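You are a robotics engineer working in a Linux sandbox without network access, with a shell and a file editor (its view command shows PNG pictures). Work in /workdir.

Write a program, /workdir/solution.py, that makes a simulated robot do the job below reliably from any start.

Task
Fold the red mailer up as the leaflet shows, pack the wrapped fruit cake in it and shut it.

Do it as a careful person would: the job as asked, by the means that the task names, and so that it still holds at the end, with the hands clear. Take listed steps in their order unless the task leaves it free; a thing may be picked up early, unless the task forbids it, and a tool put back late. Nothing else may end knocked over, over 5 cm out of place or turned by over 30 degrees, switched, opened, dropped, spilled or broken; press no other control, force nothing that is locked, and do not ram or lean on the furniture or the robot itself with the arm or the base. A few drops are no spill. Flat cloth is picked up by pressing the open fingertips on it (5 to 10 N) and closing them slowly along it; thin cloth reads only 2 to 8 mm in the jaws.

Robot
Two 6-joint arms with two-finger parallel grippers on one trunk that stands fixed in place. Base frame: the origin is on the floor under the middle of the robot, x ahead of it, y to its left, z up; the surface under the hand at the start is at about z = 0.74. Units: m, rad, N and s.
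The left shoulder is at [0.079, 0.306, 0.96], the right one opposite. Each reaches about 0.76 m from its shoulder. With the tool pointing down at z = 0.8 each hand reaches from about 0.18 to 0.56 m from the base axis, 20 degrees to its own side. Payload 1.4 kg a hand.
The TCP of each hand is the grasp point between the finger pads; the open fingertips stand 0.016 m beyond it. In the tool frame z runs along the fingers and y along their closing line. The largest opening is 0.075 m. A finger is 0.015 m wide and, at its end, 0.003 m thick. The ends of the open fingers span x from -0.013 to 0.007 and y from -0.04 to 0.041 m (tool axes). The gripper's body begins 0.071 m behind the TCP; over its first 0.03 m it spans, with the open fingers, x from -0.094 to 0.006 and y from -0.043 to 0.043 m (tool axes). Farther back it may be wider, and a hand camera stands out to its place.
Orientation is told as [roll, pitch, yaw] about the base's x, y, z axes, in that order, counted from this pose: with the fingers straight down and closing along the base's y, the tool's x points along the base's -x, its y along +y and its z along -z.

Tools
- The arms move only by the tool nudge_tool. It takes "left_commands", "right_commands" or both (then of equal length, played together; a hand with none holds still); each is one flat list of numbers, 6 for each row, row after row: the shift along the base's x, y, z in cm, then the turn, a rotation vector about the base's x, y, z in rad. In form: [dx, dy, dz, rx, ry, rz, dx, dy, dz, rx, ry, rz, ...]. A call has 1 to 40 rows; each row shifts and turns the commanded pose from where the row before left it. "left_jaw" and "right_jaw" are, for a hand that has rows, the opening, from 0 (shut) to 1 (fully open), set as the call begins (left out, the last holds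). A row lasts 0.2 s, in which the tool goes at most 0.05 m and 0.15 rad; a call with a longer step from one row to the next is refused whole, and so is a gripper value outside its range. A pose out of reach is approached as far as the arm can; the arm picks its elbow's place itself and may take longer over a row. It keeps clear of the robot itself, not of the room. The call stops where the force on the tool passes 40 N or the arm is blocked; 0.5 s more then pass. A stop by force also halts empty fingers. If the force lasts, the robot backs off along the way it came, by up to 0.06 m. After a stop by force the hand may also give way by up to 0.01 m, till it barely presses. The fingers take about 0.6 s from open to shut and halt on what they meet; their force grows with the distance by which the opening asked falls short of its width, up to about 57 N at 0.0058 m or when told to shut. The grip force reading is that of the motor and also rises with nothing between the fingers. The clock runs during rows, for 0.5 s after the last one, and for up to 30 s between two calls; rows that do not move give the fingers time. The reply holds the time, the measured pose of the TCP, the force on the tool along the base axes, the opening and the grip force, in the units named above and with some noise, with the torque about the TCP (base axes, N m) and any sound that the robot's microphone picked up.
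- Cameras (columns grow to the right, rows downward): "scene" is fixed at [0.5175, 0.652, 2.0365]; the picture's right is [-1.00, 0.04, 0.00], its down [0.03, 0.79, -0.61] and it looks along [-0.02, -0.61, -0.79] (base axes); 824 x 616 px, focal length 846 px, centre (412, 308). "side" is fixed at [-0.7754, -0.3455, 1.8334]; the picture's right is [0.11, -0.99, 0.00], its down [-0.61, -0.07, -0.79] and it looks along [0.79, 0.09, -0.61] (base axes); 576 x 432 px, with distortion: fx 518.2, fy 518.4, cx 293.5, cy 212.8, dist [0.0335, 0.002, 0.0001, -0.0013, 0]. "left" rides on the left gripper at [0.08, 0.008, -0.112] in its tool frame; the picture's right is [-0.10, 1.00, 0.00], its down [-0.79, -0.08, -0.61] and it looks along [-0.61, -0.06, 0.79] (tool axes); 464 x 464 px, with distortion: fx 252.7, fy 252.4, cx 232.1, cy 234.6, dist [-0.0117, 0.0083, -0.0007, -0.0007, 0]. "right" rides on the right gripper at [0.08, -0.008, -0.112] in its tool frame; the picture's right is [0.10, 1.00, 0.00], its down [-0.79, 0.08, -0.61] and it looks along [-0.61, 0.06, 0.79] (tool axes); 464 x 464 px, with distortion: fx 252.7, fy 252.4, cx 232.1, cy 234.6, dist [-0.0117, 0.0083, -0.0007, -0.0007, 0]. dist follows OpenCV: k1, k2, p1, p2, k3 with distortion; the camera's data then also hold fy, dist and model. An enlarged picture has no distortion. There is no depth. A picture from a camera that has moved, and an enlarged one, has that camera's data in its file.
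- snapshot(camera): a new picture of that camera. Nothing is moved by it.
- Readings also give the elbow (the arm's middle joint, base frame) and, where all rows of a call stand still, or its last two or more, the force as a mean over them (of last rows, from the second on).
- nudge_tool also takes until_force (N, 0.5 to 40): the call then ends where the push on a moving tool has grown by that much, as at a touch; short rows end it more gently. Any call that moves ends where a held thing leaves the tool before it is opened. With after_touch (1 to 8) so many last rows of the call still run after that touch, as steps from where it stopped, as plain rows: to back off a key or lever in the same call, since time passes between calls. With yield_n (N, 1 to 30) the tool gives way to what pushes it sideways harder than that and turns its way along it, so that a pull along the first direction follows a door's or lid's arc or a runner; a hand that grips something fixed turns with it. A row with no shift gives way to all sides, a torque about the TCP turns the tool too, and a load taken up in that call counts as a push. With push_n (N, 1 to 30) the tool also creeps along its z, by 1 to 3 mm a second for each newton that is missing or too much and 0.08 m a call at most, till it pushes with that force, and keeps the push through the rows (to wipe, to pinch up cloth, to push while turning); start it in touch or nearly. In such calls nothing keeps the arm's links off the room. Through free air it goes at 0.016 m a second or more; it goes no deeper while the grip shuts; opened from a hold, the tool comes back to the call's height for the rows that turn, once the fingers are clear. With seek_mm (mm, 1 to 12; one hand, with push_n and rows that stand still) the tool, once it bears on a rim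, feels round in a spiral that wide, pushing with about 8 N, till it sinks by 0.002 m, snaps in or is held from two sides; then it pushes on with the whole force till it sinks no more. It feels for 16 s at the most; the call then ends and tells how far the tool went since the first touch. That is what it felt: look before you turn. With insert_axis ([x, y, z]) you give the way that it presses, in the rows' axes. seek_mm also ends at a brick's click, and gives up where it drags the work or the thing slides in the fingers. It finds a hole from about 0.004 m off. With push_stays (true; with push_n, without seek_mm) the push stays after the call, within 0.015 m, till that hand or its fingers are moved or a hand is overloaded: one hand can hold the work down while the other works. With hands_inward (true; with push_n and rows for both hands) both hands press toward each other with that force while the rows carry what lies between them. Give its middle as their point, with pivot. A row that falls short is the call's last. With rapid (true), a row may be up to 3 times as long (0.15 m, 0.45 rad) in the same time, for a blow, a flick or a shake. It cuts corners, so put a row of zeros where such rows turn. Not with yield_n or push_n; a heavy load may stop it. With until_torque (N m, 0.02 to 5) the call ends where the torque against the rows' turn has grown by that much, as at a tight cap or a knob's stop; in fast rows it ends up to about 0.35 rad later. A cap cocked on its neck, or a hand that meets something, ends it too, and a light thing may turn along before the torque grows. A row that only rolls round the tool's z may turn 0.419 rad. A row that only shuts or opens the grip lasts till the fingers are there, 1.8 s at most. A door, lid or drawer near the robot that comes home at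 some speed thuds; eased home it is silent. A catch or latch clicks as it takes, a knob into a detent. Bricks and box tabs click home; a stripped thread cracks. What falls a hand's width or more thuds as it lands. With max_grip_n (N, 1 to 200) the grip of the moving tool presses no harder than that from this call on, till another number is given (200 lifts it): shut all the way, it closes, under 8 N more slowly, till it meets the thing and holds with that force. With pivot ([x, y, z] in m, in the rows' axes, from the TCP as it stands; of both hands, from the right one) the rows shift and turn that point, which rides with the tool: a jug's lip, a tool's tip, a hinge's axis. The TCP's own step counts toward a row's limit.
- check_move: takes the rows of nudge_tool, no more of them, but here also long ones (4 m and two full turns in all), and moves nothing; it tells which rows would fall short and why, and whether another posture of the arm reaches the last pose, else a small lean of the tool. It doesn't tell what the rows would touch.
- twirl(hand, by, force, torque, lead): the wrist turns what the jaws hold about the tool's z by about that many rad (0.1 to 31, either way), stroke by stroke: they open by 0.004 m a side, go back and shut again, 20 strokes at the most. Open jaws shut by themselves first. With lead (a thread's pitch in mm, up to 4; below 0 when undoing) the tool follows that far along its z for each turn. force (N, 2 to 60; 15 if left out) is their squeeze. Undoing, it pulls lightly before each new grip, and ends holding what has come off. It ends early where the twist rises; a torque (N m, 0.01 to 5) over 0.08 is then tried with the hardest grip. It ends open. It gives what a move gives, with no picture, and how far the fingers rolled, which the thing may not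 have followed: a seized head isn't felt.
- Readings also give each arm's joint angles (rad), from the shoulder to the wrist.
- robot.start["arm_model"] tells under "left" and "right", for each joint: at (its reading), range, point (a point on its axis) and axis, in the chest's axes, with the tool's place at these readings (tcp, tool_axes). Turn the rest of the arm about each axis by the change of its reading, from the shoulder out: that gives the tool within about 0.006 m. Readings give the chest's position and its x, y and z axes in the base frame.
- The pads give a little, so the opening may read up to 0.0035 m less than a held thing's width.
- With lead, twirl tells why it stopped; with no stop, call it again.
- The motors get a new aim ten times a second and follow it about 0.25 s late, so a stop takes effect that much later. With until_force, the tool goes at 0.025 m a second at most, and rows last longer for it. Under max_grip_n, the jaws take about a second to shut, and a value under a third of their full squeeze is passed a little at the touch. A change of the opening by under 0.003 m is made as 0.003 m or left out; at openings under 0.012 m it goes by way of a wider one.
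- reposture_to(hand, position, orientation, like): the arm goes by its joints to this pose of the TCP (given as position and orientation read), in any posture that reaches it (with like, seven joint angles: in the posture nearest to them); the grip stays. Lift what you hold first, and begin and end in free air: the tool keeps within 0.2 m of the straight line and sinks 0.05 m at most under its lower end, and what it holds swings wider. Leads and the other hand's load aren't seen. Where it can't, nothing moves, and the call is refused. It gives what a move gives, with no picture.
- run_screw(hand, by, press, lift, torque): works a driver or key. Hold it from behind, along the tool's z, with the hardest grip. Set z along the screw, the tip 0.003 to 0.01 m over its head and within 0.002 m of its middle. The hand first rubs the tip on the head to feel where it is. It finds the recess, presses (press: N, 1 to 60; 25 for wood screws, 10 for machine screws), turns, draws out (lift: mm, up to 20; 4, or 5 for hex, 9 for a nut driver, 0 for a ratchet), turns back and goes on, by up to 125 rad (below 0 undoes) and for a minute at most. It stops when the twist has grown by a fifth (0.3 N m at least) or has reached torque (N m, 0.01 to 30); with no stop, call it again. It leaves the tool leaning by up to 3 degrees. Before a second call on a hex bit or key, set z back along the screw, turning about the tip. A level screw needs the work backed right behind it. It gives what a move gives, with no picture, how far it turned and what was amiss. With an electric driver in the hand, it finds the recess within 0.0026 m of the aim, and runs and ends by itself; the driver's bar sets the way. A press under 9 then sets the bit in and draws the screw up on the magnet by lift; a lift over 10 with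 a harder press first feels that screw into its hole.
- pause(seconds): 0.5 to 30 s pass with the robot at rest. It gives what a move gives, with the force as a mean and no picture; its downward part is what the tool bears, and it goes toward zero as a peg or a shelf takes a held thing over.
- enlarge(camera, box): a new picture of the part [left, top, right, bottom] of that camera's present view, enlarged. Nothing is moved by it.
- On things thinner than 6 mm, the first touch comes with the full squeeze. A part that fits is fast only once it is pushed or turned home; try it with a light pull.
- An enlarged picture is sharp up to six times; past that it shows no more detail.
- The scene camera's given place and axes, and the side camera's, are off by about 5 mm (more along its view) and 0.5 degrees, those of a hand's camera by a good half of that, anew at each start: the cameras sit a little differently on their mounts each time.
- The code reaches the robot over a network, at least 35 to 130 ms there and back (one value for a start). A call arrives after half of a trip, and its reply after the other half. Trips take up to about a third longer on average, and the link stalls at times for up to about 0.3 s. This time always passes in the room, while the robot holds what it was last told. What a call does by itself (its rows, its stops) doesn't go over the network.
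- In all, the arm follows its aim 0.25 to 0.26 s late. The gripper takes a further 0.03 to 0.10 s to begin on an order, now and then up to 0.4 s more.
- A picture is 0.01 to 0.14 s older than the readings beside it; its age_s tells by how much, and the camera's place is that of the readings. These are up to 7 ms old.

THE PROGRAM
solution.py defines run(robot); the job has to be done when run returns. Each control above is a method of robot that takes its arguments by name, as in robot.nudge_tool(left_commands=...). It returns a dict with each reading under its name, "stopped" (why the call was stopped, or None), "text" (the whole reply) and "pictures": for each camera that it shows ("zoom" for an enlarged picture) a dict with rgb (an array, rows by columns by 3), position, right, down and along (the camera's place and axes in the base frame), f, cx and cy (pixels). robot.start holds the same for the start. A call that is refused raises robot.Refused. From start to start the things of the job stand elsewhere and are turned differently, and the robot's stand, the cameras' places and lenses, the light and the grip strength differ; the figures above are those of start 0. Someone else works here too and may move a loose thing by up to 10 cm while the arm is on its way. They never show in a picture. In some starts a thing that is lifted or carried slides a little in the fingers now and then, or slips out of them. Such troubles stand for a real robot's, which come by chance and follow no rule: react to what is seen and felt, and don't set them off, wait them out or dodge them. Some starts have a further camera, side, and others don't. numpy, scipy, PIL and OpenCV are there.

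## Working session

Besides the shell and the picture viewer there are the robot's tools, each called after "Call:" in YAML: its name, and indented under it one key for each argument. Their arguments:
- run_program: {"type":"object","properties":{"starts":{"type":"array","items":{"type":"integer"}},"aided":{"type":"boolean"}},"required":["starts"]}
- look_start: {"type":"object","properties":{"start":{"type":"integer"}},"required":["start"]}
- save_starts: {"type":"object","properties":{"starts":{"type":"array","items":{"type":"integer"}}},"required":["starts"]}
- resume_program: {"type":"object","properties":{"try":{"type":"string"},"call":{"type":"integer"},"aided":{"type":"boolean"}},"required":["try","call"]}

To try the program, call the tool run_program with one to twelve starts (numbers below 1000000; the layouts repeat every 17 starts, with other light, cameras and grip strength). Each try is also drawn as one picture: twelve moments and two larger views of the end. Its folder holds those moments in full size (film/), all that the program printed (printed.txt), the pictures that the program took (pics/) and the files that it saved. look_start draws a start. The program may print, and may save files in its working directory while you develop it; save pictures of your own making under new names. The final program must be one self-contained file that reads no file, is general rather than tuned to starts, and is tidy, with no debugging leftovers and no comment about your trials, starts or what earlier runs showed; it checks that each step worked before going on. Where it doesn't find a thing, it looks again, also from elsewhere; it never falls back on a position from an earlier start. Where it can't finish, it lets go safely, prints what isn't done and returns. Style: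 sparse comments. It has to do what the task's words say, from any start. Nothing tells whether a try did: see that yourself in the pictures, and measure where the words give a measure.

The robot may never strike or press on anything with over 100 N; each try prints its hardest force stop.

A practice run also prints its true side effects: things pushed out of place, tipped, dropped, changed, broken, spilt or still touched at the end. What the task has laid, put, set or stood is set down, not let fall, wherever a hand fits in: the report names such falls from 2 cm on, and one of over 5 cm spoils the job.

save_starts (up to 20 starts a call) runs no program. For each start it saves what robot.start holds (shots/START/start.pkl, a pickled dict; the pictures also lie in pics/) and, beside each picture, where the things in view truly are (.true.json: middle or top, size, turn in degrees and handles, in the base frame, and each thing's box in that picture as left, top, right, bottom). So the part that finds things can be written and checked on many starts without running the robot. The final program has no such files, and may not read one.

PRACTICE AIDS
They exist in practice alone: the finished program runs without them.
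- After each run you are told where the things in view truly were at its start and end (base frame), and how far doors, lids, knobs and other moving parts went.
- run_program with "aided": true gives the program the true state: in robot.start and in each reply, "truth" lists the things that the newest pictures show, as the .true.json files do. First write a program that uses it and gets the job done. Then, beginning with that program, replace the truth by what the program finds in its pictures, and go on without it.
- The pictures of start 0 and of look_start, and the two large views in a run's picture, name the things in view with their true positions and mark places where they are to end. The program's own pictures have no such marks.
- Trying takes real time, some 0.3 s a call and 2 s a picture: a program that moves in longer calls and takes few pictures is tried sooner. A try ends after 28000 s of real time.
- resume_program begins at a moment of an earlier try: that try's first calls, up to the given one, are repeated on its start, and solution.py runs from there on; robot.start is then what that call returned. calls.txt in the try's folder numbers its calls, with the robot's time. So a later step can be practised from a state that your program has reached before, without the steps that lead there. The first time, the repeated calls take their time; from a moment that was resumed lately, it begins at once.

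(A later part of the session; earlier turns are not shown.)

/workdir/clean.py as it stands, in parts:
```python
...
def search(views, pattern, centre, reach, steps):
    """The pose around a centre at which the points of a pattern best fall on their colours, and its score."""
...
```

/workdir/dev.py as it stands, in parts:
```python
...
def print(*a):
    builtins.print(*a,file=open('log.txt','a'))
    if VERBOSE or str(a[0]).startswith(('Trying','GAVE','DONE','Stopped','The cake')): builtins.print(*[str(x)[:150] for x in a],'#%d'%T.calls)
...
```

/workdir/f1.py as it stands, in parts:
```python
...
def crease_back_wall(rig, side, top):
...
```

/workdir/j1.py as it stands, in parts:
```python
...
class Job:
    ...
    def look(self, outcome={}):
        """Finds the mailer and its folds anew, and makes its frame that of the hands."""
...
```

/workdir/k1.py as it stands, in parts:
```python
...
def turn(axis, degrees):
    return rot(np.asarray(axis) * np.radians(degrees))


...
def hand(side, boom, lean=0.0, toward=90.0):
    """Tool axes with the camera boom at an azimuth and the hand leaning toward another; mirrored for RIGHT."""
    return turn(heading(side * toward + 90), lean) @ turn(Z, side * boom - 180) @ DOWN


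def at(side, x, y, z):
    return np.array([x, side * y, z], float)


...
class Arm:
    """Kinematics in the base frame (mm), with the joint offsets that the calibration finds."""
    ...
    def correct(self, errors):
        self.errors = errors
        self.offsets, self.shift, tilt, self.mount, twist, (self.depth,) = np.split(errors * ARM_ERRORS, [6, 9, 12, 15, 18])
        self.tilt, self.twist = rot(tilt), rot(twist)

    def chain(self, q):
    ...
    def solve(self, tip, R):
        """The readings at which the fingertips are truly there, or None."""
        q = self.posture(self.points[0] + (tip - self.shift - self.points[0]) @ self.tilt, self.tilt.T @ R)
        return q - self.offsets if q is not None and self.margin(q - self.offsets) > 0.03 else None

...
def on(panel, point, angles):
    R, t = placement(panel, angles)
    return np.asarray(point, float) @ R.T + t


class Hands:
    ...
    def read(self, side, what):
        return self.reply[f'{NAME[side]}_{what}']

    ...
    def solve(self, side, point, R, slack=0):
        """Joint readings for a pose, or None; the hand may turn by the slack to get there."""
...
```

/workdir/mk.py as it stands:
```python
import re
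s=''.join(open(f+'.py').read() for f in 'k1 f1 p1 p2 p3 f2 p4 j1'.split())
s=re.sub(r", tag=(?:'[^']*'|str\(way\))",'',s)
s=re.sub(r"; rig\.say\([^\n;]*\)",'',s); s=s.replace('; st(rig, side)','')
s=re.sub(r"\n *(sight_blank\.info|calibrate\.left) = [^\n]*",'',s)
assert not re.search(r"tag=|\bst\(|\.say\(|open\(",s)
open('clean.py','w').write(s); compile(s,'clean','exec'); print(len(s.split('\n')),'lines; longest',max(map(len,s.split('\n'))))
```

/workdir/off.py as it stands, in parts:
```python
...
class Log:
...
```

Call:
run_program:
  starts: [100,101,104,105,106,107]
  aided: true

```text
start 100: the program ran to its end; ended at 1316 s after 718 calls; force stops 0; side effects: none; picture: runs/094_start100/film.png
truly, at the start (base frame, m): red mailer middle [0.429, -0.088, 0.741], turned -134.0 degrees; wrapped fruit cake middle [0.598, 0.229, 0.759], turned 130.0 degrees; red mailer inside top [0.432, -0.091, 0.743], turned -134.0 degrees; red mailer right outer wall middle [0.331, -0.188, 0.741], turned to 0.0 degrees (shut 90.0, open 0.0); red mailer right wall top middle [0.307, -0.213, 0.741], turned to 0.0 degrees (shut 90.0, open 0.0); red mailer right inner wall middle [0.283, -0.238, 0.741], turned to 0.0 degrees (shut 90.0, open 0.0); red mailer right back ear middle [0.402, -0.247, 0.741], turned to 0.0 degrees (shut 90.0, open 0.0); red mailer right front ear middle [0.271, -0.119, 0.741], turned to -0.0 degrees (shut 90.0, open 0.0); red mailer back wall middle [0.495, -0.153, 0.741], turned to -0.0 degrees (shut 90.0, open 0.0); red mailer front wall middle [0.362, -0.023, 0.741], turned to 0.0 degrees (shut 90.0, open 0.0); red mailer right lid wing middle [0.478, -0.304, 0.741], turned to 0.0 degrees (shut 90.0, open 0.0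); red mailer lid middle [0.561, -0.217, 0.741], turned to -0.0 degrees (shut 90.0, open 0.0); red mailer left outer wall middle [0.526, 0.012, 0.741], turned to 0.0 degrees (shut 90.0, open 0.0); red mailer left back ear middle [0.587, -0.057, 0.741], turned to 0.0 degrees (shut 90.0, open 0.0); red mailer left front ear middle [0.455, 0.071, 0.741], turned to -0.0 degrees (shut 90.0, open 0.0); red mailer tuck flap middle [0.624, -0.278, 0.741], turned to -0.0 degrees (shut 90.0, open 0.0)
truly, at the end (base frame, m): red mailer middle [0.395, 0.025, 0.741], turned -92.0 degrees; wrapped fruit cake middle [0.397, 0.028, 0.762], turned 87.0 degrees; red mailer inside top [0.399, 0.025, 0.743], turned -92.0 degrees; red mailer left wall top middle [0.398, 0.13, 0.805], turned to 87.0 degrees (shut 90.0, open 0.0); red mailer right wall top middle [0.391, -0.08, 0.805], turned to 88.3 degrees (shut 90.0, open 0.0); red mailer left lid wing middle [0.399, 0.123, 0.779], turned to 89.1 degrees (shut 90.0, open 0.0); red mailer left outer wall middle [0.399, 0.134, 0.773], turned to 89.6 degrees (shut 90.0, open 0.0); red mailer right lid wing middle [0.392, -0.072, 0.779], turned to 89.1 degrees (shut 90.0, open 0.0); red mailer right outer wall middle [0.391, -0.083, 0.773], turned to 89.6 degrees (shut 90.0, open 0.0); red mailer left inner wall middle [0.398, 0.127, 0.774], turned to 92.3 degrees (shut 90.0, open 0.0); red mailer left back ear middle [0.432, 0.129, 0.771], turned to 89.6 degrees (shut 90.0, open 0.0); red mailer right back ear middle [0.424, -0.081, 0.771], turned to 89.6 degrees (shut 90.0, open 0.0); red mailer right inner wall middle [0.391, -0.076, 0.774], turned to 91.0 degrees (shut 90.0, open 0.0); red mailer left front ear middle [0.364, 0.132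, 0.772], turned to 89.5 degrees (shut 90.0, open 0.0); red mailer lid middle [0.395, 0.025, 0.802], turned to 91.3 degrees (shut 90.0, open 0.0); red mailer back wall middle [0.456, 0.023, 0.773], turned to 90.9 degrees (shut 90.0, open 0.0)
truly, parts that move: red mailer right outer wall turns from 90 (shut) to 0 (open) degrees: 0 at the start, -0.6 to 90.4 on the way, 89.6 at the end; red mailer right wall top turns from 90 (shut) to 0 (open) degrees: 0 at the start, -0.6 to 99 on the way, 88.3 at the end; red mailer right inner wall turns from 90 (shut) to 0 (open) degrees: 0 at the start, 0 to 110.7 on the way, 91 at the end; red mailer right back ear turns from 90 (shut) to 0 (open) degrees: 0 at the start, -41.9 to 150.2 on the way, 89.6 at the end; red mailer right front ear turns from 90 (shut) to 0 (open) degrees: -0 at the start, -9.2 to 160 on the way, 89.5 at the end; red mailer back wall turns from 90 (shut) to 0 (open) degrees: -0 at the start, -0.1 to 151.4 on the way, 90.9 at the end; red mailer front wall turns from 90 (shut) to 0 (open) degrees: 0 at the start, 0 to 139.3 on the way, 89.5 at the end; red mailer right lid wing turns from 90 (shut) to 0 (open) degrees: 0 at the start, -0.5 to 146.2 on the way, 89.1 at the end
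DONE #718

start 101: the program ran to its end; ended at 1205 s after 642 calls; force stops 0; side effects: none; picture: runs/094_start101/film.png
truly, at the start (base frame, m): red mailer middle [0.302, -0.111, 0.741], turned -125.0 degrees; wrapped fruit cake middle [0.535, 0.04, 0.759], turned -85.0 degrees; red mailer inside top [0.306, -0.113, 0.743], turned -125.0 degrees; red mailer right back ear middle [0.301, -0.272, 0.741], turned to 0.0 degrees (shut 90.0, open 0.0); red mailer back wall middle [0.378, -0.164, 0.741], turned to -0.0 degrees (shut 90.0, open 0.0); red mailer right outer wall middle [0.222, -0.225, 0.741], turned to 0.0 degrees (shut 90.0, open 0.0); red mailer right lid wing middle [0.385, -0.316, 0.741], turned to 0.0 degrees (shut 90.0, open 0.0); red mailer right wall top middle [0.202, -0.254, 0.741], turned to 0.0 degrees (shut 90.0, open 0.0); red mailer lid middle [0.453, -0.217, 0.741], turned to -0.0 degrees (shut 90.0, open 0.0); red mailer right inner wall middle [0.182, -0.282, 0.741], turned to 0.0 degrees (shut 90.0, open 0.0); red mailer right front ear middle [0.151, -0.166, 0.741], turned to -0.0 degrees (shut 90.0, open 0.0); red mailer front wall middle [0.226, -0.057, 0.741], turned to 0.0 degrees (shut 90.0, open 0.0); red mailer tuck flap middle [0.525, -0.268, 0.741], turned to -0.0 degrees (shut 90.0, open 0.0); red mailer left back ear middle [0.454, -0.055, 0.741], turned to 0.0 degrees (shut 90.0, open 0.0); red mailer left lid wing middle [0.523, -0.119, 0.741], turned to 0.0 degrees (shut 90.0, open 0.0); red mailer left outer wall middle [0.383, 0.004, 0.741], turned to 0.0 degrees (shut 90.0, open 0.0)
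truly, at the end (base frame, m): red mailer middle [0.403, -0.009, 0.741], turned -96.0 degrees; wrapped fruit cake middle [0.404, -0.003, 0.762], turned -95.0 degrees; red mailer inside top [0.407, -0.01, 0.743], turned -96.0 degrees; red mailer right wall top middle [0.392, -0.114, 0.804], turned to 93.4 degrees (shut 90.0, open 0.0); red mailer left wall top middle [0.413, 0.096, 0.805], turned to 89.6 degrees (shut 90.0, open 0.0); red mailer right outer wall middle [0.392, -0.117, 0.773], turned to 89.6 degrees (shut 90.0, open 0.0); red mailer right lid wing middle [0.394, -0.106, 0.779], turned to 90.6 degrees (shut 90.0, open 0.0); red mailer left lid wing middle [0.412, 0.088, 0.779], turned to 89.1 degrees (shut 90.0, open 0.0); red mailer left outer wall middle [0.413, 0.099, 0.773], turned to 89.6 degrees (shut 90.0, open 0.0); red mailer right back ear middle [0.426, -0.117, 0.771], turned to 89.6 degrees (shut 90.0, open 0.0); red mailer right inner wall middle [0.393, -0.11, 0.773], turned to 85.9 degrees (shut 90.0, open 0.0); red mailer left inner wall middle [0.412, 0.092, 0.774], turned to 89.7 degrees (shut 90.0, open 0.0); red mailer left back ear middle [0.446, 0.092, 0.771], turned to 89.6 degrees (shut 90.0, open 0.0); red mailer left front ear middle [0.379, 0.099, 0.772], turned to 89.5 degrees (shut 90.0, open 0.0); red mailer lid middle [0.403, -0.009, 0.802], turned to 91.2 degrees (shut 90.0, open 0.0); red mailer back wall middle [0.463, -0.015, 0.773], turned to 91.0 degrees (shut 90.0, open 0.0)
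truly, parts that move: red mailer right back ear turns from 90 (shut) to 0 (open) degrees: 0 at the start, -37.1 to 151.3 on the way, 89.6 at the end; red mailer back wall turns from 90 (shut) to 0 (open) degrees: -0 at the start, -0 to 150.2 on the way, 91 at the end; red mailer right outer wall turns from 90 (shut) to 0 (open) degrees: 0 at the start, -0.4 to 90.4 on the way, 89.6 at the end; red mailer right lid wing turns from 90 (shut) to 0 (open) degrees: 0 at the start, -0.5 to 153.1 on the way, 90.6 at the end; red mailer right wall top turns from 90 (shut) to 0 (open) degrees: 0 at the start, -0.6 to 99 on the way, 93.4 at the end; red mailer lid turns from 90 (shut) to 0 (open) degrees: -0 at the start, -28.1 to 91.2 on the way, 91.2 at the end; red mailer right inner wall turns from 90 (shut) to 0 (open) degrees: 0 at the start, 0 to 110.1 on the way, 85.9 at the end; red mailer right front ear turns from 90 (shut) to 0 (open) degrees: -0 at the start, -10.6 to 156.4 on the way, 89.5 at the end
DONE #642

start 104: the program ran to its end; ended at 1263 s after 662 calls; force stops 0; side effects: none; picture: runs/094_start104/film.png
truly, at the start (base frame, m): red mailer middle [0.37, -0.065, 0.741], turned -117.0 degrees; wrapped fruit cake middle [0.632, 0.167, 0.759], turned 20.0 degrees; red mailer inside top [0.374, -0.066, 0.743], turned -117.0 degrees; red mailer right outer wall middle [0.306, -0.189, 0.741], turned to 0.0 degrees (shut 90.0, open 0.0); red mailer right front ear middle [0.228, -0.14, 0.741], turned to -0.0 degrees (shut 90.0, open 0.0); red mailer right wall top middle [0.29, -0.22, 0.741], turned to 0.0 degrees (shut 90.0, open 0.0); red mailer front wall middle [0.288, -0.022, 0.741], turned to 0.0 degrees (shut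 90.0, open 0.0); red mailer right back ear middle [0.391, -0.224, 0.741], turned to 0.0 degrees (shut 90.0, open 0.0); red mailer right inner wall middle [0.275, -0.251, 0.741], turned to 0.0 degrees (shut 90.0, open 0.0); red mailer back wall middle [0.453, -0.107, 0.741], turned to -0.0 degrees (shut 90.0, open 0.0); red mailer right lid wing middle [0.48, -0.257, 0.741], turned to 0.0 degrees (shut 90.0, open 0.0); red mailer left outer wall middle [0.435, 0.06, 0.741], turned to 0.0 degrees (shut 90.0, open 0.0); red mailer lid middle [0.534, -0.149, 0.741], turned to -0.0 degrees (shut 90.0, open 0.0); red mailer left front ear middle [0.35, 0.095, 0.741], turned to -0.0 degrees (shut 90.0, open 0.0); red mailer left back ear middle [0.513, 0.011, 0.741], turned to 0.0 degrees (shut 90.0, open 0.0); red mailer left wall top middle [0.451, 0.091, 0.741], turned to 0.0 degrees (shut 90.0, open 0.0)
truly, at the end (base frame, m): red mailer middle [0.403, 0.056, 0.741], turned -89.0 degrees; wrapped fruit cake middle [0.406, 0.061, 0.762], turned -90.0 degrees; red mailer inside top [0.407, 0.056, 0.743], turned -89.0 degrees; red mailer left wall top middle [0.402, 0.161, 0.805], turned to 88.6 degrees (shut 90.0, open 0.0); red mailer right wall top middle [0.404, -0.049, 0.804], turned to 92.3 degrees (shut 90.0, open 0.0); red mailer left lid wing middle [0.402, 0.153, 0.779], turned to 89.0 degrees (shut 90.0, open 0.0); red mailer left outer wall middle [0.402, 0.164, 0.773], turned to 89.6 degrees (shut 90.0, open 0.0); red mailer right lid wing middle [0.404, -0.041, 0.779], turned to 89.6 degrees (shut 90.0, open 0.0); red mailer right outer wall middle [0.404, -0.053, 0.773], turned to 89.6 degrees (shut 90.0, open 0.0); red mailer left inner wall middle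 [0.402, 0.157, 0.774], turned to 90.7 degrees (shut 90.0, open 0.0); red mailer left back ear middle [0.435, 0.161, 0.771], turned to 89.6 degrees (shut 90.0, open 0.0); red mailer right inner wall middle [0.404, -0.045, 0.773], turned to 87.0 degrees (shut 90.0, open 0.0); red mailer left front ear middle [0.367, 0.161, 0.772], turned to 89.5 degrees (shut 90.0, open 0.0); red mailer lid middle [0.403, 0.056, 0.803], turned to 90.5 degrees (shut 90.0, open 0.0); red mailer back wall middle [0.464, 0.057, 0.773], turned to 91.0 degrees (shut 90.0, open 0.0); red mailer tuck flap middle [0.344, 0.055, 0.773], turned to 89.1 degrees (shut 90.0, open 0.0)
truly, parts that move: red mailer right outer wall turns from 90 (shut) to 0 (open) degrees: 0 at the start, -0.4 to 90.4 on the way, 89.6 at the end; red mailer right front ear turns from 90 (shut) to 0 (open) degrees: -0 at the start, -9.9 to 157.9 on the way, 89.9 at the end; red mailer right wall top turns from 90 (shut) to 0 (open) degrees: 0 at the start, -0.6 to 99.1 on the way, 92.3 at the end; red mailer front wall turns from 90 (shut) to 0 (open) degrees: 0 at the start, 0 to 139.6 on the way, 89.4 at the end; red mailer right back ear turns from 90 (shut) to 0 (open) degrees: 0 at the start, -39.6 to 156.5 on the way, 89.6 at the end; red mailer right inner wall turns from 90 (shut) to 0 (open) degrees: 0 at the start, 0 to 106.6 on the way, 87 at the end; red mailer back wall turns from 90 (shut) to 0 (open) degrees: -0 at the start, -0 to 150.8 on the way, 91 at the end; red mailer right lid wing turns from 90 (shut) to 0 (open) degrees: 0 at the start, -0.5 to 151.1 on the way, 89.6 at the end
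DONE #662

start 105: the program ran to its end; ended at 1263 s after 688 calls; force stops 0; side effects: none; picture: runs/094_start105/film.png
truly, at the start (base frame, m): red mailer middle [0.341, -0.158, 0.741], turned -166.0 degrees; wrapped fruit cake middle [0.635, 0.112, 0.759], turned 115.0 degrees; red mailer inside top [0.342, -0.162, 0.743], turned -166.0 degrees; red mailer right outer wall middle [0.205, -0.192, 0.741], turned to 0.0 degrees (shut 90.0, open 0.0); red mailer right wall top middle [0.171, -0.201, 0.741], turned to 0.0 degrees (shut 90.0, open 0.0); red mailer right back ear middle [0.235, -0.279, 0.741], turned to 0.0 degrees (shut 90.0, open 0.0); red mailer right front ear middle [0.19, -0.102, 0.741], turned to -0.0 degrees (shut 90.0, open 0.0); red mailer back wall middle [0.364, -0.248, 0.741], turned to -0.0 degrees (shut 90.0, open 0.0); red mailer front wall middle [0.318, -0.068, 0.741], turned to 0.0 degrees (shut 90.0, open 0.0); red mailer right inner wall middle [0.138, -0.209, 0.741], turned to 0.0 degrees (shut 90.0, open 0.0); red mailer right lid wing middle [0.27, -0.367, 0.741], turned to 0.0 degrees (shut 90.0, open 0.0); red mailer lid middle [0.386, -0.337, 0.741], turned to -0.0 degrees (shut 90.0, open 0.0); red mailer left outer wall middle [0.476, -0.123, 0.741], turned to 0.0 degrees (shut 90.0, open 0.0); red mailer left back ear middle [0.492, -0.214, 0.741], turned to 0.0 degrees (shut 90.0, open 0.0); red mailer left front ear middle [0.446, -0.036, 0.741], turned to -0.0 degrees (shut 90.0, open 0.0); red mailer left wall top middle [0.51, -0.115, 0.741], turned to 0.0 degrees (shut 90.0, open 0.0)
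truly, at the end (base frame, m): red mailer middle [0.393, -0.069, 0.741], turned -98.0 degrees; wrapped fruit cake middle [0.396, -0.063, 0.762], turned 81.0 degrees; red mailer inside top [0.397, -0.07, 0.743], turned -98.0 degrees; red mailer right wall top middle [0.379, -0.174, 0.804], turned to 91.8 degrees (shut 90.0, open 0.0); red mailer left wall top middle [0.407, 0.035, 0.804], turned to 91.8 degrees (shut 90.0, open 0.0); red mailer right lid wing middle [0.38, -0.165, 0.779], turned to 91.1 degrees (shut 90.0, open 0.0); red mailer right outer wall middle [0.378, -0.177, 0.773], turned to 89.6 degrees (shut 90.0, open 0.0); red mailer left lid wing middle [0.407, 0.027, 0.779], turned to 89.0 degrees (shut 90.0, open 0.0); red mailer left outer wall middle [0.408, 0.038, 0.773], turned to 89.6 degrees (shut 90.0, open 0.0); red mailer right back ear middle [0.412, -0.178, 0.771], turned to 89.6 degrees (shut 90.0, open 0.0); red mailer right inner wall middle [0.379, -0.17, 0.773], turned to 87.5 degrees (shut 90.0, open 0.0); red mailer left back ear middle [0.441, 0.03, 0.771], turned to 89.6 degrees (shut 90.0, open 0.0); red mailer left inner wall middle [0.407, 0.031, 0.773], turned to 87.5 degrees (shut 90.0, open 0.0); red mailer right front ear middle [0.345, -0.169, 0.772], turned to 89.5 degrees (shut 90.0, open 0.0); red mailer left front ear middle [0.373, 0.039, 0.772], turned to 89.5 degrees (shut 90.0, open 0.0); red mailer lid middle [0.393, -0.07, 0.802], turned to 90.9 degrees (shut 90.0, open 0.0)
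truly, parts that move: red mailer right outer wall turns from 90 (shut) to 0 (open) degrees: 0 at the start, -0.3 to 90.4 on the way, 89.6 at the end; red mailer right wall top turns from 90 (shut) to 0 (open) degrees: 0 at the start, -0.6 to 98.9 on the way, 91.8 at the end; red mailer right back ear turns from 90 (shut) to 0 (open) degrees: 0 at the start, -31.4 to 152.5 on the way, 89.6 at the end; red mailer right front ear turns from 90 (shut) to 0 (open) degrees: -0 at the start, -7.1 to 155.3 on the way, 89.5 at the end; red mailer back wall turns from 90 (shut) to 0 (open) degrees: -0 at the start, -0.1 to 148.9 on the way, 91 at the end; red mailer front wall turns from 90 (shut) to 0 (open) degrees: 0 at the start, 0 to 138.3 on the way, 89.4 at the end; red mailer right inner wall turns from 90 (shut) to 0 (open) degrees: 0 at the start, 0 to 111.8 on the way, 87.5 at the end; red mailer right lid wing turns from 90 (shut) to 0 (open) degrees: 0 at the start, -0.5 to 153.7 on the way, 91.1 at the end
DONE #688

start 106: the program ran to its end; ended at 1391 s after 735 calls; force stops 0; side effects: none; picture: runs/094_start106/film.png
truly, at the start (base frame, m): red mailer middle [0.393, -0.225, 0.741], turned -137.0 degrees; wrapped fruit cake middle [0.688, -0.159, 0.759], turned 73.0 degrees; red mailer inside top [0.395, -0.228, 0.743], turned -137.0 degrees; red mailer right outer wall middle [0.29, -0.321, 0.741], turned to 0.0 degrees (shut 90.0, open 0.0); red mailer right back ear middle [0.358, -0.383, 0.741], turned to 0.0 degrees (shut 90.0, open 0.0); red mailer right wall top middle [0.265, -0.344, 0.741], turned to 0.0 degrees (shut 90.0, open 0.0); red mailer back wall middle [0.456, -0.294, 0.741], turned to -0.0 degrees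 (shut 90.0, open 0.0); red mailer right inner wall middle [0.239, -0.368, 0.741], turned to 0.0 degrees (shut 90.0, open 0.0); red mailer right front ear middle [0.233, -0.248, 0.741], turned to -0.0 degrees (shut 90.0, open 0.0); red mailer front wall middle [0.33, -0.157, 0.741], turned to 0.0 degrees (shut 90.0, open 0.0); red mailer right lid wing middle [0.431, -0.443, 0.741], turned to 0.0 degrees (shut 90.0, open 0.0); red mailer left front ear middle [0.427, -0.068, 0.741], turned to -0.0 degrees (shut 90.0, open 0.0); red mailer lid middle [0.518, -0.36, 0.741], turned to -0.0 degrees (shut 90.0, open 0.0); red mailer left outer wall middle [0.495, -0.13, 0.741], turned to 0.0 degrees (shut 90.0, open 0.0); red mailer left back ear middle [0.552, -0.202, 0.741], turned to 0.0 degrees (shut 90.0, open 0.0); red mailer tuck flap middle [0.578, -0.425, 0.741], turned to -0.0 degrees (shut 90.0, open 0.0)
truly, at the end (base frame, m): red mailer middle [0.427, -0.11, 0.741], turned -89.0 degrees; wrapped fruit cake middle [0.43, -0.11, 0.762], turned -90.0 degrees; red mailer inside top [0.431, -0.11, 0.743], turned -89.0 degrees; red mailer right wall top middle [0.429, -0.216, 0.804], turned to 92.3 degrees (shut 90.0, open 0.0); red mailer left wall top middle [0.426, -0.005, 0.804], turned to 93.2 degrees (shut 90.0, open 0.0); red mailer left lid wing middle [0.427, -0.013, 0.779], turned to 89.0 degrees (shut 90.0, open 0.0); red mailer left outer wall middle [0.426, -0.002, 0.773], turned to 89.6 degrees (shut 90.0, open 0.0); red mailer right lid wing middle [0.429, -0.208, 0.779], turned to 89.7 degrees (shut 90.0, open 0.0); red mailer right outer wall middle [0.429, -0.219, 0.773], turned to 89.6 degrees (shut 90.0, open 0.0); red mailer left back ear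 middle [0.459, -0.005, 0.771], turned to 89.6 degrees (shut 90.0, open 0.0); red mailer right back ear middle [0.462, -0.215, 0.771], turned to 89.6 degrees (shut 90.0, open 0.0); red mailer right inner wall middle [0.429, -0.212, 0.773], turned to 87.1 degrees (shut 90.0, open 0.0); red mailer left inner wall middle [0.426, -0.009, 0.773], turned to 86.1 degrees (shut 90.0, open 0.0); red mailer left front ear middle [0.392, -0.006, 0.772], turned to 89.5 degrees (shut 90.0, open 0.0); red mailer lid middle [0.428, -0.11, 0.802], turned to 91.5 degrees (shut 90.0, open 0.0); red mailer back wall middle [0.488, -0.11, 0.773], turned to 90.7 degrees (shut 90.0, open 0.0)
truly, parts that move: red mailer right outer wall turns from 90 (shut) to 0 (open) degrees: 0 at the start, -0.1 to 90.4 on the way, 89.6 at the end; red mailer right back ear turns from 90 (shut) to 0 (open) degrees: 0 at the start, -30 to 155.5 on the way, 89.6 at the end; red mailer right wall top turns from 90 (shut) to 0 (open) degrees: 0 at the start, -0.6 to 99.3 on the way, 92.3 at the end; red mailer back wall turns from 90 (shut) to 0 (open) degrees: -0 at the start, -0 to 148.5 on the way, 90.7 at the end; red mailer right inner wall turns from 90 (shut) to 0 (open) degrees: 0 at the start, -0.4 to 110.8 on the way, 87.1 at the end; red mailer right front ear turns from 90 (shut) to 0 (open) degrees: -0 at the start, -14.5 to 154.9 on the way, 89.5 at the end; red mailer front wall turns from 90 (shut) to 0 (open) degrees: 0 at the start, 0 to 141.8 on the way, 89.7 at the end; red mailer right lid wing turns from 90 (shut) to 0 (open) degrees: 0 at the start, -0.5 to 151.3 on the way, 89.7 at the end
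DONE #735

start 107: the program ran to its end; ended at 1313 s after 674 calls; force stops 0; side effects: none; picture: runs/094_start107/film.png
truly, at the start (base frame, m): red mailer middle [0.3, -0.205, 0.741], turned -136.0 degrees; wrapped fruit cake middle [0.687, 0.043, 0.759], turned -79.0 degrees; red mailer inside top [0.303, -0.208, 0.743], turned -136.0 degrees; red mailer right back ear middle [0.268, -0.363, 0.741], turned to 0.0 degrees (shut 90.0, open 0.0); red mailer back wall middle [0.365, -0.273, 0.741], turned to -0.0 degrees (shut 90.0, open 0.0); red mailer right lid wing middle [0.341, -0.423, 0.741], turned to 0.0 degrees (shut 90.0, open 0.0); red mailer lid middle [0.428, -0.339, 0.741], turned to -0.0 degrees (shut 90.0, open 0.0); red mailer right outer wall middle [0.199, -0.302, 0.741], turned to 0.0 degrees (shut 90.0, open 0.0); red mailer right wall top middle [0.174, -0.326, 0.741], turned to 0.0 degrees (shut 90.0, open 0.0); red mailer right inner wall middle [0.149, -0.349, 0.741], turned to 0.0 degrees (shut 90.0, open 0.0); red mailer tuck flap middle [0.488, -0.402, 0.741], turned to -0.0 degrees (shut 90.0, open 0.0); red mailer right front ear middle [0.141, -0.23, 0.741], turned to -0.0 degrees (shut 90.0, open 0.0); red mailer front wall middle [0.236, -0.138, 0.741], turned to 0.0 degrees (shut 90.0, open 0.0); red mailer left back ear middle [0.459, -0.18, 0.741], turned to 0.0 degrees (shut 90.0, open 0.0); red mailer left lid wing middle [0.515, -0.256, 0.741], turned to 0.0 degrees (shut 90.0, open 0.0); red mailer left outer wall middle [0.402, -0.109, 0.741], turned to 0.0 degrees (shut 90.0, open 0.0)
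truly, at the end (base frame, m): red mailer middle [0.396, -0.067, 0.741], turned -92.0 degrees; wrapped fruit cake middle [0.401, -0.066, 0.762], turned -92.0 degrees; red mailer inside top [0.4, -0.067, 0.743], turned -92.0 degrees; red mailer right wall top middle [0.391, -0.172, 0.804], turned to 91.4 degrees (shut 90.0, open 0.0); red mailer left wall top middle [0.401, 0.038, 0.805], turned to 87.5 degrees (shut 90.0, open 0.0); red mailer right lid wing middle [0.392, -0.163, 0.779], turned to 91.5 degrees (shut 90.0, open 0.0); red mailer right outer wall middle [0.391, -0.175, 0.773], turned to 89.6 degrees (shut 90.0, open 0.0); red mailer left lid wing middle [0.4, 0.03, 0.779], turned to 89.0 degrees (shut 90.0, open 0.0); red mailer left outer wall middle [0.401, 0.041, 0.773], turned to 89.6 degrees (shut 90.0, open 0.0); red mailer right back ear middle [0.425, -0.173, 0.771], turned to 89.6 degrees (shut 90.0, open 0.0); red mailer right inner wall middle [0.392, -0.168, 0.773], turned to 87.9 degrees (shut 90.0, open 0.0); red mailer left inner wall middle [0.4, 0.034, 0.774], turned to 91.8 degrees (shut 90.0, open 0.0); red mailer left back ear middle [0.434, 0.037, 0.771], turned to 89.6 degrees (shut 90.0, open 0.0); red mailer left front ear middle [0.366, 0.04, 0.772], turned to 89.5 degrees (shut 90.0, open 0.0); red mailer lid middle [0.397, -0.067, 0.803], turned to 90.8 degrees (shut 90.0, open 0.0); red mailer back wall middle [0.457, -0.07, 0.773], turned to 90.9 degrees (shut 90.0, open 0.0)
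truly, parts that move: red mailer right back ear turns from 90 (shut) to 0 (open) degrees: 0 at the start, -34 to 153.5 on the way, 89.6 at the end; red mailer back wall turns from 90 (shut) to 0 (open) degrees: -0 at the start, -0 to 149.5 on the way, 90.9 at the end; red mailer right lid wing turns from 90 (shut) to 0 (open) degrees: 0 at the start, -0.5 to 154.4 on the way, 91.5 at the end; red mailer lid turns from 90 (shut) to 0 (open) degrees: -0 at the start, -28 to 90.8 on the way, 90.8 at the end; red mailer right outer wall turns from 90 (shut) to 0 (open) degrees: 0 at the start, -0.3 to 90.4 on the way, 89.6 at the end; red mailer right wall top turns from 90 (shut) to 0 (open) degrees: 0 at the start, -0.6 to 99 on the way, 91.4 at the end; red mailer right inner wall turns from 90 (shut) to 0 (open) degrees: 0 at the start, 0 to 110.4 on the way, 87.9 at the end; red mailer tuck flap turns from 90 (shut) to 0 (open) degrees: -0 at the start, -0 to 111.3 on the way, 88.8 at the end
DONE #674
```

```bash
cd /workdir; cat > sm.py <<'E'
import re,sys,glob
from collections import Counter
NORM=dict(fold_front_wall=1,break_back_crease=1,crease_back_wall=1,fold_ear=4,crease_side=2,roll_side=2,pack_cake=1,fold_wing=2,crease_flap=1,crease_lid=1,tuck_flap=1)
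for d in sorted(g for a in sys.argv[1:] for g in glob.glob(f'runs/{a}*/log.txt')):
    t=open(d).read(); c=Counter(re.findall(r'^> (\w+)',t,re.M))
    seats=[len(re.findall('   again',b)) for b in t.split('> ') if b.startswith('roll_side')]
    err=max(max(abs(float(v)) for v in e.split()[:2]) for e in re.findall(r'err \[([^\]]*)\]',t))
    print(d.split('/')[1],{k:v for k,v in c.items() if v!=NORM.get(k)},'seat',seats,'maxerr',err,'ba',re.findall(r'> crease_back_wall.*?look[^\n]*ba=(\d+\(\d+\))',t,re.S),'wing',re.findall(r'^   off .*[LR]w=(\d+)',t,re.M))
    for l in t.split('\n'):
        if re.search('leant|Trying|GAVE|thud|left the',l): print('     ',l.split()[0],re.findall(r'<[^>]*>',l) or l[:150])
E
python3 sm.py 094
```

```text
094_start100 {'park_cake': 1, 'slide': 7} seat [5, 2] maxerr 3.1 ba ['91(90)'] wing ['89', '86']
094_start101 {'park_cake': 1, 'slide': 4} seat [1, 2] maxerr 2.4 ba ['90(89)'] wing ['87', '91']
094_start104 {'park_cake': 1, 'slide': 5} seat [1, 2] maxerr 2.5 ba ['90(90)'] wing ['89', '90']
094_start105 {'park_cake': 2, 'slide': 5} seat [1, 1] maxerr 2.9 ba ['89(88)'] wing ['87', '91']
094_start106 {'park_cake': 3, 'slide': 6} seat [1, 1] maxerr 6.0 ba ['88(88)'] wing ['89', '90']
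      swung ['<the left wrist leant on something, up to 5 N>']
094_start107 {'park_cake': 2, 'slide': 4} seat [3, 1] maxerr 2.2 ba ['88(89)'] wing ['88', '92']
```

```bash
cd /workdir; grep -A4 "> slide" runs/094_start100/log.txt | grep -v "^   cake\|^--" | cut -c1-190; grep room runs/094_start100/log.txt;  grep -B8 -A6 leant runs/094_start106/log.txt | cut -c1-190; grep "look" runs/094_start106/log.txt | cut -c1-70 | head -12
```

```text
> slide #53 t86
   touch l[582 68 4] e[2 1 2] F[1 0 5] w0.0
   press l[580 67 2] e[1 0 -2] F[-2 1 13] w0.0
   touch r[409 -242 2] e[0 0 2] F[-1 0 2] w0.0
   press r[408 -241 0] e[0 2 -2] F[0 0 11] w0.0
> slide #75 t123
   touch l[524 181 3] e[0 0 2] F[1 1 1] w0.0
   press l[523 182 1] e[-1 0 -2] F[2 0 13] w0.0
   touch r[488 -198 3] e[1 0 2] F[0 1 2] w0.0
   press r[487 -196 0] e[1 2 -2] F[0 0 12] w0.0
> slide #97 t157
   touch l[498 221 3] e[-1 -1 2] F[-2 0 2] w0.0
   press l[497 222 2] e[-1 0 -1] F[1 0 12] w0.0
   touch r[500 -160 2] e[-1 0 1] F[1 0 4] w0.0
   press r[500 -160 0] e[-1 -1 -2] F[-1 0 13] w0.0
> slide #119 t190
   touch l[485 241 3] e[1 -1 3] F[-3 1 4] w0.0
   press l[485 242 2] e[1 1 -1] F[0 1 15] w0.0
   touch r[488 -139 2] e[-2 1 2] F[-2 -2 3] w0.0
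   press r[487 -138 0] e[-3 2 -2] F[2 1 15] w0.0
> slide #212 t346
   carried l[-46 -20 24] e[0 1 -2] F[0 0 0] w2.3 box[31 -22 30]/0
   made up l[-46 -20 24] e[0 1 -2] F[0 1 0] w2.3
   let go l[-60 -13 95] e[0 0 -4] F[0 0 -1] w28.5
look #234 bad 0.000 [394 30 0] err [0.6 -0.2 -0.0]
> slide #519 t944
   carried l[-46 46 25] e[1 3 -1] F[-1 0 0] w2.3 box[5 -8 -12]/0
   made up l[-47 44 25] e[1 3 -1] F[-1 1 0] w2.3
   let go l[-42 57 97] e[0 4 -2] F[1 0 0] w28.5
look #541 bad 0.002 [407 19 -12] err [0.8 -2.6 -0.8] Lr=82(88) Li=98(91) Rr=81(89) Ri=98(90)
> slide #565 t1020
   carried l[-81 35 24] e[1 2 -2] F[1 -1 -2] w2.3 box[-12 8 11]/0 cake[-10 12 100]/0
   made up l[-83 34 23] e[1 3 -2] F[1 -1 -2] w2.3
   let go l[-88 47 100] e[-3 2 1] F[0 0 -2] w28.5
look #587 bad 0.016 [394 28 -1] err [0.8 -2.7 -0.9] Lr=82(88) Li=98(92) Ro=95(90) Rr=81(89) Ri=98(91)
room -45.0 101 [371 69 -28] [392 30 0] [392 30 0] [401 21 -12]
room -44.5 107 [374 66 -26] [392 30 0] [392 30 0] [404 21 -12]
   carried r[-17 -16 25] e[1 2 0] F[0 0 0] w2.3 box[20 49 30]/0
   made up r[-18 -16 25] e[1 4 -1] F[0 1 1] w2.3
   let go r[-17 -34 97] e[1 0 -2] F[0 0 0] w28.3
look #266 bad 0.000 [421 -109 2] err [0.5 -0.5 0.1] Ro=-6(0)
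   cake [668 156 -13][-2.3 -0.9 0.7]
> break_back_crease -1 #266 t447
   touch l[95 55 5] e[0 0 2] F[-1 1 1] w0.0 box[2 0 0]/0
   press l[91 61 -5] e[-4 6 -7] F[-2 2 27] w0.0
   swung r[20 -54 136] e[-2 -4 -3] F[-6 -1 -7] w2.4 box[39 -3 2]/62 ba=61 fr=46 Lo=2 <the left wrist leant on something, up to 5 N>
   eased r[-27 -55 94] e[3 -5 -3] F[2 -2 -1] w2.4 box[17 -3 2]/34 ba=34 fr=72
   released l[85 130 148] e[0 0 -2] F[1 0 1] w0.0 box[16 -2 0]/34
   lowered r[-61 -50 26] e[2 0 0] F[1 0 1] w2.3 box[4 -1 0]/0 ba=28 fr=85
   let go r[-72 -102 133] e[0 -1 -1] F[1 0 0] w74.6 box[3 -7 0]/28 fr=79 Lo=0
look #294 bad 0.000 [418 -116 2] err [-6.0 -0.2 0.8] fl=27(0) fr=80(79) ba=27(27)
   cake [668 156 -13][-2.1 -0.7 0.6]
look #57 bad 0.000 [394 -227 -48] err [0.7 -0.3 -0.1]
look #82 bad 0.000 [394 -227 -48] err [0.1 -0.5 -0.0]
look #107 bad 0.000 [394 -227 -48] err [0.3 -0.3 -0.0] Lw=5(0)
look #129 bad 0.000 [381 -167 -32] err [0.2 0.3 0.2]
look #151 bad 0.000 [377 -153 -31] err [0.9 -0.1 -0.0] Ro=-5(0)
look #199 bad 0.000 [378 -153 -30] err [0.8 -1.3 0.2] Ro=-5(0)
look #221 bad 0.000 [378 -143 -28] err [0.2 -1.3 0.5] Ro=-5(0)
look #244 bad 0.000 [379 -143 -28] err [1.2 -1.3 0.5] fr=86(84) Lfe=-1
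look #266 bad 0.000 [421 -109 2] err [0.5 -0.5 0.1] Ro=-6(0)
look #294 bad 0.000 [418 -116 2] err [-6.0 -0.2 0.8] fl=27(0) fr=80(79
look #322 bad 0.000 [413 -116 3] err [1.0 -0.1 0.4] ba=88(88) Lbe=-14(
look #344 bad 0.001 [413 -117 3] err [1.0 -0.8 0.4] ba=69(70) Lbe=87(8
```

```bash
cd /workdir; cat > t52.py <<'E'
exec(open('off.py').read()); exec(open('col.py').read())
import re
for d in sorted(glob.glob('runs/08[059]*/log.txt')+glob.glob('runs/09[04]*/log.txt')):
    t=open(d).read(); m=re.search(r'> break_back_crease (-?1) #(\d+)[^\n]*\n((?:   [^\n]*\n)*)',t)
    if not m: continue
    L=Log(d.split('/')[1]); S=[x[2] for x in L.marks if x[0]=='state' and x[1]==int(m.group(2))][-1]; side=int(m.group(1))
    pose=S['pose']; A=turn(Z,pose[2]); o=np.r_[pose[:2],740]
    def joints(s,p,R):
        a=Arm(L.st,s); a.correct(S['err'][s]); q=a.solve(o+A@p,A@R); return (a.chain(q+a.offsets)[2]-o)@A
    P=joints(-side,at(-side,95,55,3),hand(-side,90,26,120))
    print(d.split('/')[1],side,pose.round(),(P[[3,4,5]]*(1,-side,1)).round().astype(int).tolist(),re.findall(r'up to (\d+) N',m.group(3)))
ang={'floor':62,'back':62,'front':46}
print(on('front',[(-124,105,1.5)],ang),on(('front ear',1),[(-106,161,1.5),(-120,136,1.5),(-68,161,1.5)],ang))
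E
python3 t52.py
```

```text
080_start15 1 [395.  31.  -0.] [[29, 98, 247], [84, 63, 195], [61, 69, 147]] []
080_start16 1 [394.  -0.  -0.] [[28, 99, 252], [85, 67, 199], [61, 72, 152]] []
080_start18 -1 [404. -79.  -1.] [[29, 101, 248], [82, 63, 196], [61, 70, 149]] []
080_start20 -1 [394. -49.  -5.] [[28, 96, 250], [84, 63, 197], [60, 68, 150]] []
080_start24 -1 [397. -32.  -0.] [[28, 97, 251], [83, 61, 199], [61, 67, 152]] ['4']
080_start28 1 [397. -12.   1.] [[29, 96, 249], [86, 67, 195], [60, 70, 148]] []
085_start45 1 [394. -15.   0.] [[29, 97, 248], [86, 67, 194], [60, 71, 147]] []
085_start47 1 [395.   6.  -0.] [[29, 98, 251], [85, 66, 198], [61, 71, 151]] []
085_start49 1 [395.  31.  -0.] [[29, 98, 248], [84, 63, 196], [61, 69, 149]] []
085_start55 -1 [ 422. -106.    2.] [[29, 105, 250], [81, 62, 200], [61, 72, 151]] ['5']
085_start65 1 [426.  62.   3.] [[29, 96, 251], [85, 63, 198], [61, 68, 151]] []
089_start56 -1 [395. -50.  -0.] [[28, 97, 253], [82, 60, 201], [60, 67, 154]] []
089_start57 1 [394.  -7.  -0.] [[28, 98, 253], [85, 67, 199], [60, 71, 152]] []
089_start59 1 [394.  -0.  -0.] [[28, 98, 250], [85, 66, 196], [60, 70, 150]] []
089_start63 1 [432.  52.  -4.] [[29, 102, 249], [82, 62, 197], [61, 70, 149]] []
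089_start72 -1 [ 419. -105.    2.] [[29, 105, 251], [81, 62, 200], [61, 72, 152]] []
089_start82 1 [427.  54.   3.] [[28, 96, 250], [85, 64, 197], [61, 68, 151]] []
090_start34 -1 [398. -62.  -1.] [[29, 101, 248], [83, 64, 196], [60, 71, 149]] ['4']
090_start43 -1 [400. -60.  -0.] [[29, 100, 248], [83, 63, 196], [61, 70, 149]] ['5']
090_start53 1 [394.  47.  -0.] [[29, 100, 250], [83, 62, 198], [61, 70, 151]] []
090_start58 -1 [396. -31.  -0.] [[28, 97, 251], [84, 62, 199], [61, 68, 152]] []
090_start80 1 [433.  41.   5.] [[28, 96, 250], [86, 67, 196], [61, 70, 150]] []
090_start99 1 [428.  60.   3.] [[28, 96, 252], [85, 63, 199], [61, 68, 152]] []
094_start100 1 [394.  30.  -0.] [[29, 98, 248], [84, 63, 196], [60, 69, 148]] []
094_start101 1 [394.   1.   0.] [[29, 99, 251], [85, 67, 198], [61, 71, 151]] []
094_start104 1 [394.  46.  -0.] [[28, 100, 250], [83, 62, 198], [61, 69, 151]] []
094_start105 -1 [398. -49.  -5.] [[28, 96, 251], [84, 64, 198], [60, 68, 151]] []
094_start106 -1 [ 421. -109.    2.] [[29, 105, 250], [81, 62, 200], [61, 71, 151]] ['5']
094_start107 -1 [394. -50.  -0.] [[28, 97, 253], [82, 60, 201], [60, 67, 154]] []
[[ 23.1 105.  169.5]] [[ 17.5 161.  152.4]
 [ 21.8 136.  165.7]
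 [  5.8 161.  116.3]]
```

```bash
cd /workdir; python3 mk.py; grep -c '"""' clean.py; awk 'length>120' clean.py | wc -l;  awk 'length>130' clean.py | wc -l; awk 'length>120 {print NR": "$0}' clean.py; python3 -m pyflakes clean.py 2>&1 | head; which black yapf autopep8 ruff
```

```text
1722 lines; longest 158
102
54
24
94:         self.offsets, self.shift, tilt, self.mount, twist, (self.depth,) = np.split(errors * ARM_ERRORS, [6, 9, 12, 15, 18])
130:         span = complex(wrist[2] + P[0, 2] - P[1, 2], np.hypot(*wrist[:2]) + P[0, 0] - P[1, 0]) - last * np.exp(1j * pitch)
136:         return sign * [swing, shoulder, elbow, (pitch - shoulder - elbow + np.pi) % (2 * np.pi) - np.pi, yaw, roll] + STRETCHED
160:     """The panels of the die-cut card: parent, a point of the crease, the crease's axis, outline. The floor can rock on the table."""
166:         'flap': ('lid', (243.6, 0), -Y, symmetric([(243.6, 91.6), (277, 91.6), (286, 90), (293, 85), (297.5, 78), (299, 70)])),
220:         return np.array(self.read(side, 'position')) * 1000, Rotation.from_euler('xyz', self.read(side, 'orientation')).as_matrix() @ DOWN
375:     rig.go(side, (point + 5 * Z, R), (point + (-10, 0, 45), R), (point + (-25, 0, 110), R), (at(side, -45, 130, 170), R))
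386:     rig.go(side, (point, R), (point + 8 * Z, R), (at(side, 0, 112, 90), R), (at(side, -20, 150, 130), R), (at(side, -30, 190, 170), R))
393:         return on('front', at(side, -61.5 - reach, y, 1.5), angles), turn(Y, floor + angles['front'] - 90) @ hand(side, 90, lean)
419:         point = on('front', at(side, -124, 78, 0), angles) - (np.interp(angle, [30, 70], [-1, 4]), 0, np.interp(angle, [30, 70], [20, 14]))
457:     """One hand pins the back wall, the other swings the floor up by the front wall; let down again, the lid stands off the table."""
493:     """A fingertip on the outside of an ear, bending it to this angle. The back ear is pushed low, or its wall would give."""
516:     rig.go(side, *[on_ear(side, wall, rig.angles, a, np.interp(a, [-10, 10], [0, 1])) for a in np.linspace(-10, top, 14)])
550:     """The inner fingertip's way up a side panel and over the wall's top, with the hand's lean and the force it needs."""
553:         yield at(side, -8, 108 + 125 * c + np.interp(a, [25, 35, 60], [14, 0, 4]), 125 * s - 20), lean, 1.3 * (a > 30) * at(side, 0, -1, c)
570:     rig.go(side, (at(side, 0, 210, 190), hand(side, 170, 40, 120)), beside_lid(side, start), behind_lid(side, start, 0), jaws=0)
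647:     rig.go(side, *[on_flap_edge(side, *way) for way in ((-5, 50, 0.6), (-12, 75, 1), (-24, 95, 1), (-36, top, 1))], hold=2)
682:     return on('flap', at(side, 243.6 + reach, -15, -4.5), angles), hand(side, 90, 32, 130), strain * (bend * square + pull * along)
817:         finger = np.array([(6, 0, 0), (6, 3, 0), (-6, 3, 0), (-6, 0, 0), (6, 0, -78), (6, 32, -78), (-50, 32, -61), (-95, 0, -63)])
871: AROUND_BLANK = symmetric([(-150, 60), (-150, 130), (-115, 190), (-85, 215), (-40, 265), (40, 265), (85, 215), (125, 185),
960: MAP = np.stack(np.meshgrid(np.arange(CORNER[0], 1000, CELL), np.arange(CORNER[1], 700, CELL), TABLE, indexing='ij'), -1)[:, :, 0]
970:         hidden = view.hidden | (cv2.dilate(view.draw([view.project(laid(face, cake)) for face in CAKE]), None, iterations=12) > 0)
971:         traits = [np.where(hidden, np.nan, trait) for trait in ((r - b) / 0.045, (2 * g - r - b) / 0.05, np.log(rgb.sum(2) + 20) / 1.1)]
976:         odd = np.max([np.abs(sample(trait, pixels) - mean) for trait, mean in zip(traits, np.nanpercentile(usual, 40, 1))], 0)
985:     spots = (poses[:, :1] + 1j * poses[:, 1:2]) + np.exp(1j * np.radians(poses[:, 2:])) * (points[:, 0] + 1j * points[:, 1])
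1003:     return lambda points: ndimage.map_coordinates(field, np.moveaxis(points - CORNER, -1, 0) / CELL, order=1, mode='nearest')
1010: OUTLINE = spaced(symmetric([(-124, 105), (-106, 161), (-63, 171), (-56, 238), (56, 238), (63, 171), (177, 150), (218, 150),
1041:                 found.append((near.sum() - np.searchsorted(along, offset - 6) / 3, angle, depths[near].mean() - 2 if near.any() else offset))
1055:         misses = ((self.depth(corner) + 29) / 5, (corner[:, 0] - 298) / 12, (poses[:, 2] - 0.6 * self.angle) / 5, poses[:, 1] / 150)
1063:         return np.square(misses).sum(0) + self.crowding([*ELBOW_ROOM, (250, self.edge * 290), (300, 90), (300, -90)], poses)
1079:         routes = [(start + shares * (goal - start) + np.sin(np.pi * shares) * (*bow, 0), bow) for bow in grid(*[(-60, 61, 15)] * 2)]
1096:             now, then, edge = ((short(room(placed(CAKE_OUTLINE, poses)), 32) ** 2).sum(1) / 100 for room in (needed, later, self.depth))
1099:                       short(side * (spots[:, 1] - self.home[1]), 60), short(needed(placed(CAKE_OUTLINE, poses)).min(1), 22) / 2)
1100:             cost = (now + np.minimum(then, 7) + edge + np.square(misses).sum(0) + np.linalg.norm(spots - cake[:2], axis=1) / 100
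1138:         if R[:, 2] @ way < 0.08 and (track + R @ BOOM)[:, 0].min() > SHELF and rig.reaches(side, *((point, R) for point in track)):
1159:     rig.move({s: [(np.r_[point[:2], rig.aim[s][0][2]], R, 5.5 * unit(way) - 12 * Z) for point, way in zip(track[1:], np.diff(track, axis=0))]
1161:     rig.move({s: [(point, R, -8 * Z), (point + 8 * Z, R), (point + 170 * Z, R)] for s, (point, R, _) in rig.aim.items()})
1199:     """For each hand, the nearer first: the quadrant of its shoulder in the cake's frame, the way to it, and a pose to look from."""
1241:             points = signs * [(100, 10, 36), (98, 7, 0), (78, 7, 0), (58, 28, 0), (30, 50, 0), (42, 66, 4)] + (lean - 28) * Z
1330:     weights, poses = zip(*((weight, aligned(pose, best)) for weight, pose in found if np.linalg.norm((pose - best)[:2]) < 40))
1366:         found = min(found, fitted(search(views, pattern, pose, (reach, reach, 40), (13, 13, 8))[0]), key=lambda one: one[0])
1374: CLOSE = [((0, 190, 150), (170, 8, 90)), ((-10, 70, 120), (180, 24, 180)), ((-30, 30, 150), (90, 0, 90)), ((-20, 90, 130), (90, 28, 100)),
1399:             found = sight_blank(view, pose) or sight_blank(view, search([view], BLANK_PATTERN, pose, (150, 150, 16), (15, 15, 4))[0])
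1426:         return [view for poses in OVERVIEW for view in self.views_from({s: (point, hand(s, *axes)) for s, (point, axes) in poses.items()})]
1430:         return next(([pose] for pose, _, view in sorted(guesses, key=lambda guess: -guess[1]) if sight_blank(view, pose)), [])
1436:         rig.move({s: [((max(rig.aim[s][0][0], 345), rig.aim[s][0][1], 315), hand(s, 180, 24, 180))] for s in SIDES}, jaws=JAWS)
1537:         """Comes over the cake until it is seen to lie still; tells the first hand and way that are in reach, or None."""
1616:         return room.needed(self.pose, {name: room.goals[name] for name in stages}), room.needed(room.home, {'work': room.home})
1622:             if room.suits(stage, self.pose, max(5, 2 * attempt - 3)) and not self.in_the_way(room.needed(self.pose, {stage: self.pose}), margin):
1671:         self.fold('the front wall', 'edge', {'front': 72}, {'front': 84, ('front ear', LEFT): -5, ('front ear', RIGHT): -5}, fold_front_wall, edge, 156)
1673:         self.fold('the back wall', None, {'back': 85}, {'back': 88, ('back ear', LEFT): -13, ('back ear', RIGHT): -13}, crease_back_wall, edge, 150, spare=10)
1680:                 self.fold('an ear', 'work', {ear: 60}, {ear: 87, wall: 72}, fold_ear, side, wall, self.room.edge, 160 if wall == 'back' else 155)
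1685:             self.fold('a side wall', 'work', {('outer', side): 22}, {('outer', side): 33, 'front': 83}, crease_side, side)
1687:             locked = {('outer', side): 90, ('rim', side): 81, ('inner', side): 98, ('front ear', side): 90, ('back ear', side): 90, 'front': 89, 'back': 89}
python3.13: No module named pyflakeswhich: no black in (/usr/local/sbin:/usr/local/bin:/usr/sbin:/usr/bin:/sbin:/bin)
which: no yapf in (/usr/local/sbin:/usr/local/bin:/usr/sbin:/usr/bin:/sbin:/bin)
which: no autopep8 in (/usr/local/sbin:/usr/local/bin:/usr/sbin:/usr/bin:/sbin:/bin)
which: no ruff in (/usr/local/sbin:/usr/local/bin:/usr/sbin:/usr/bin:/sbin:/bin)
```

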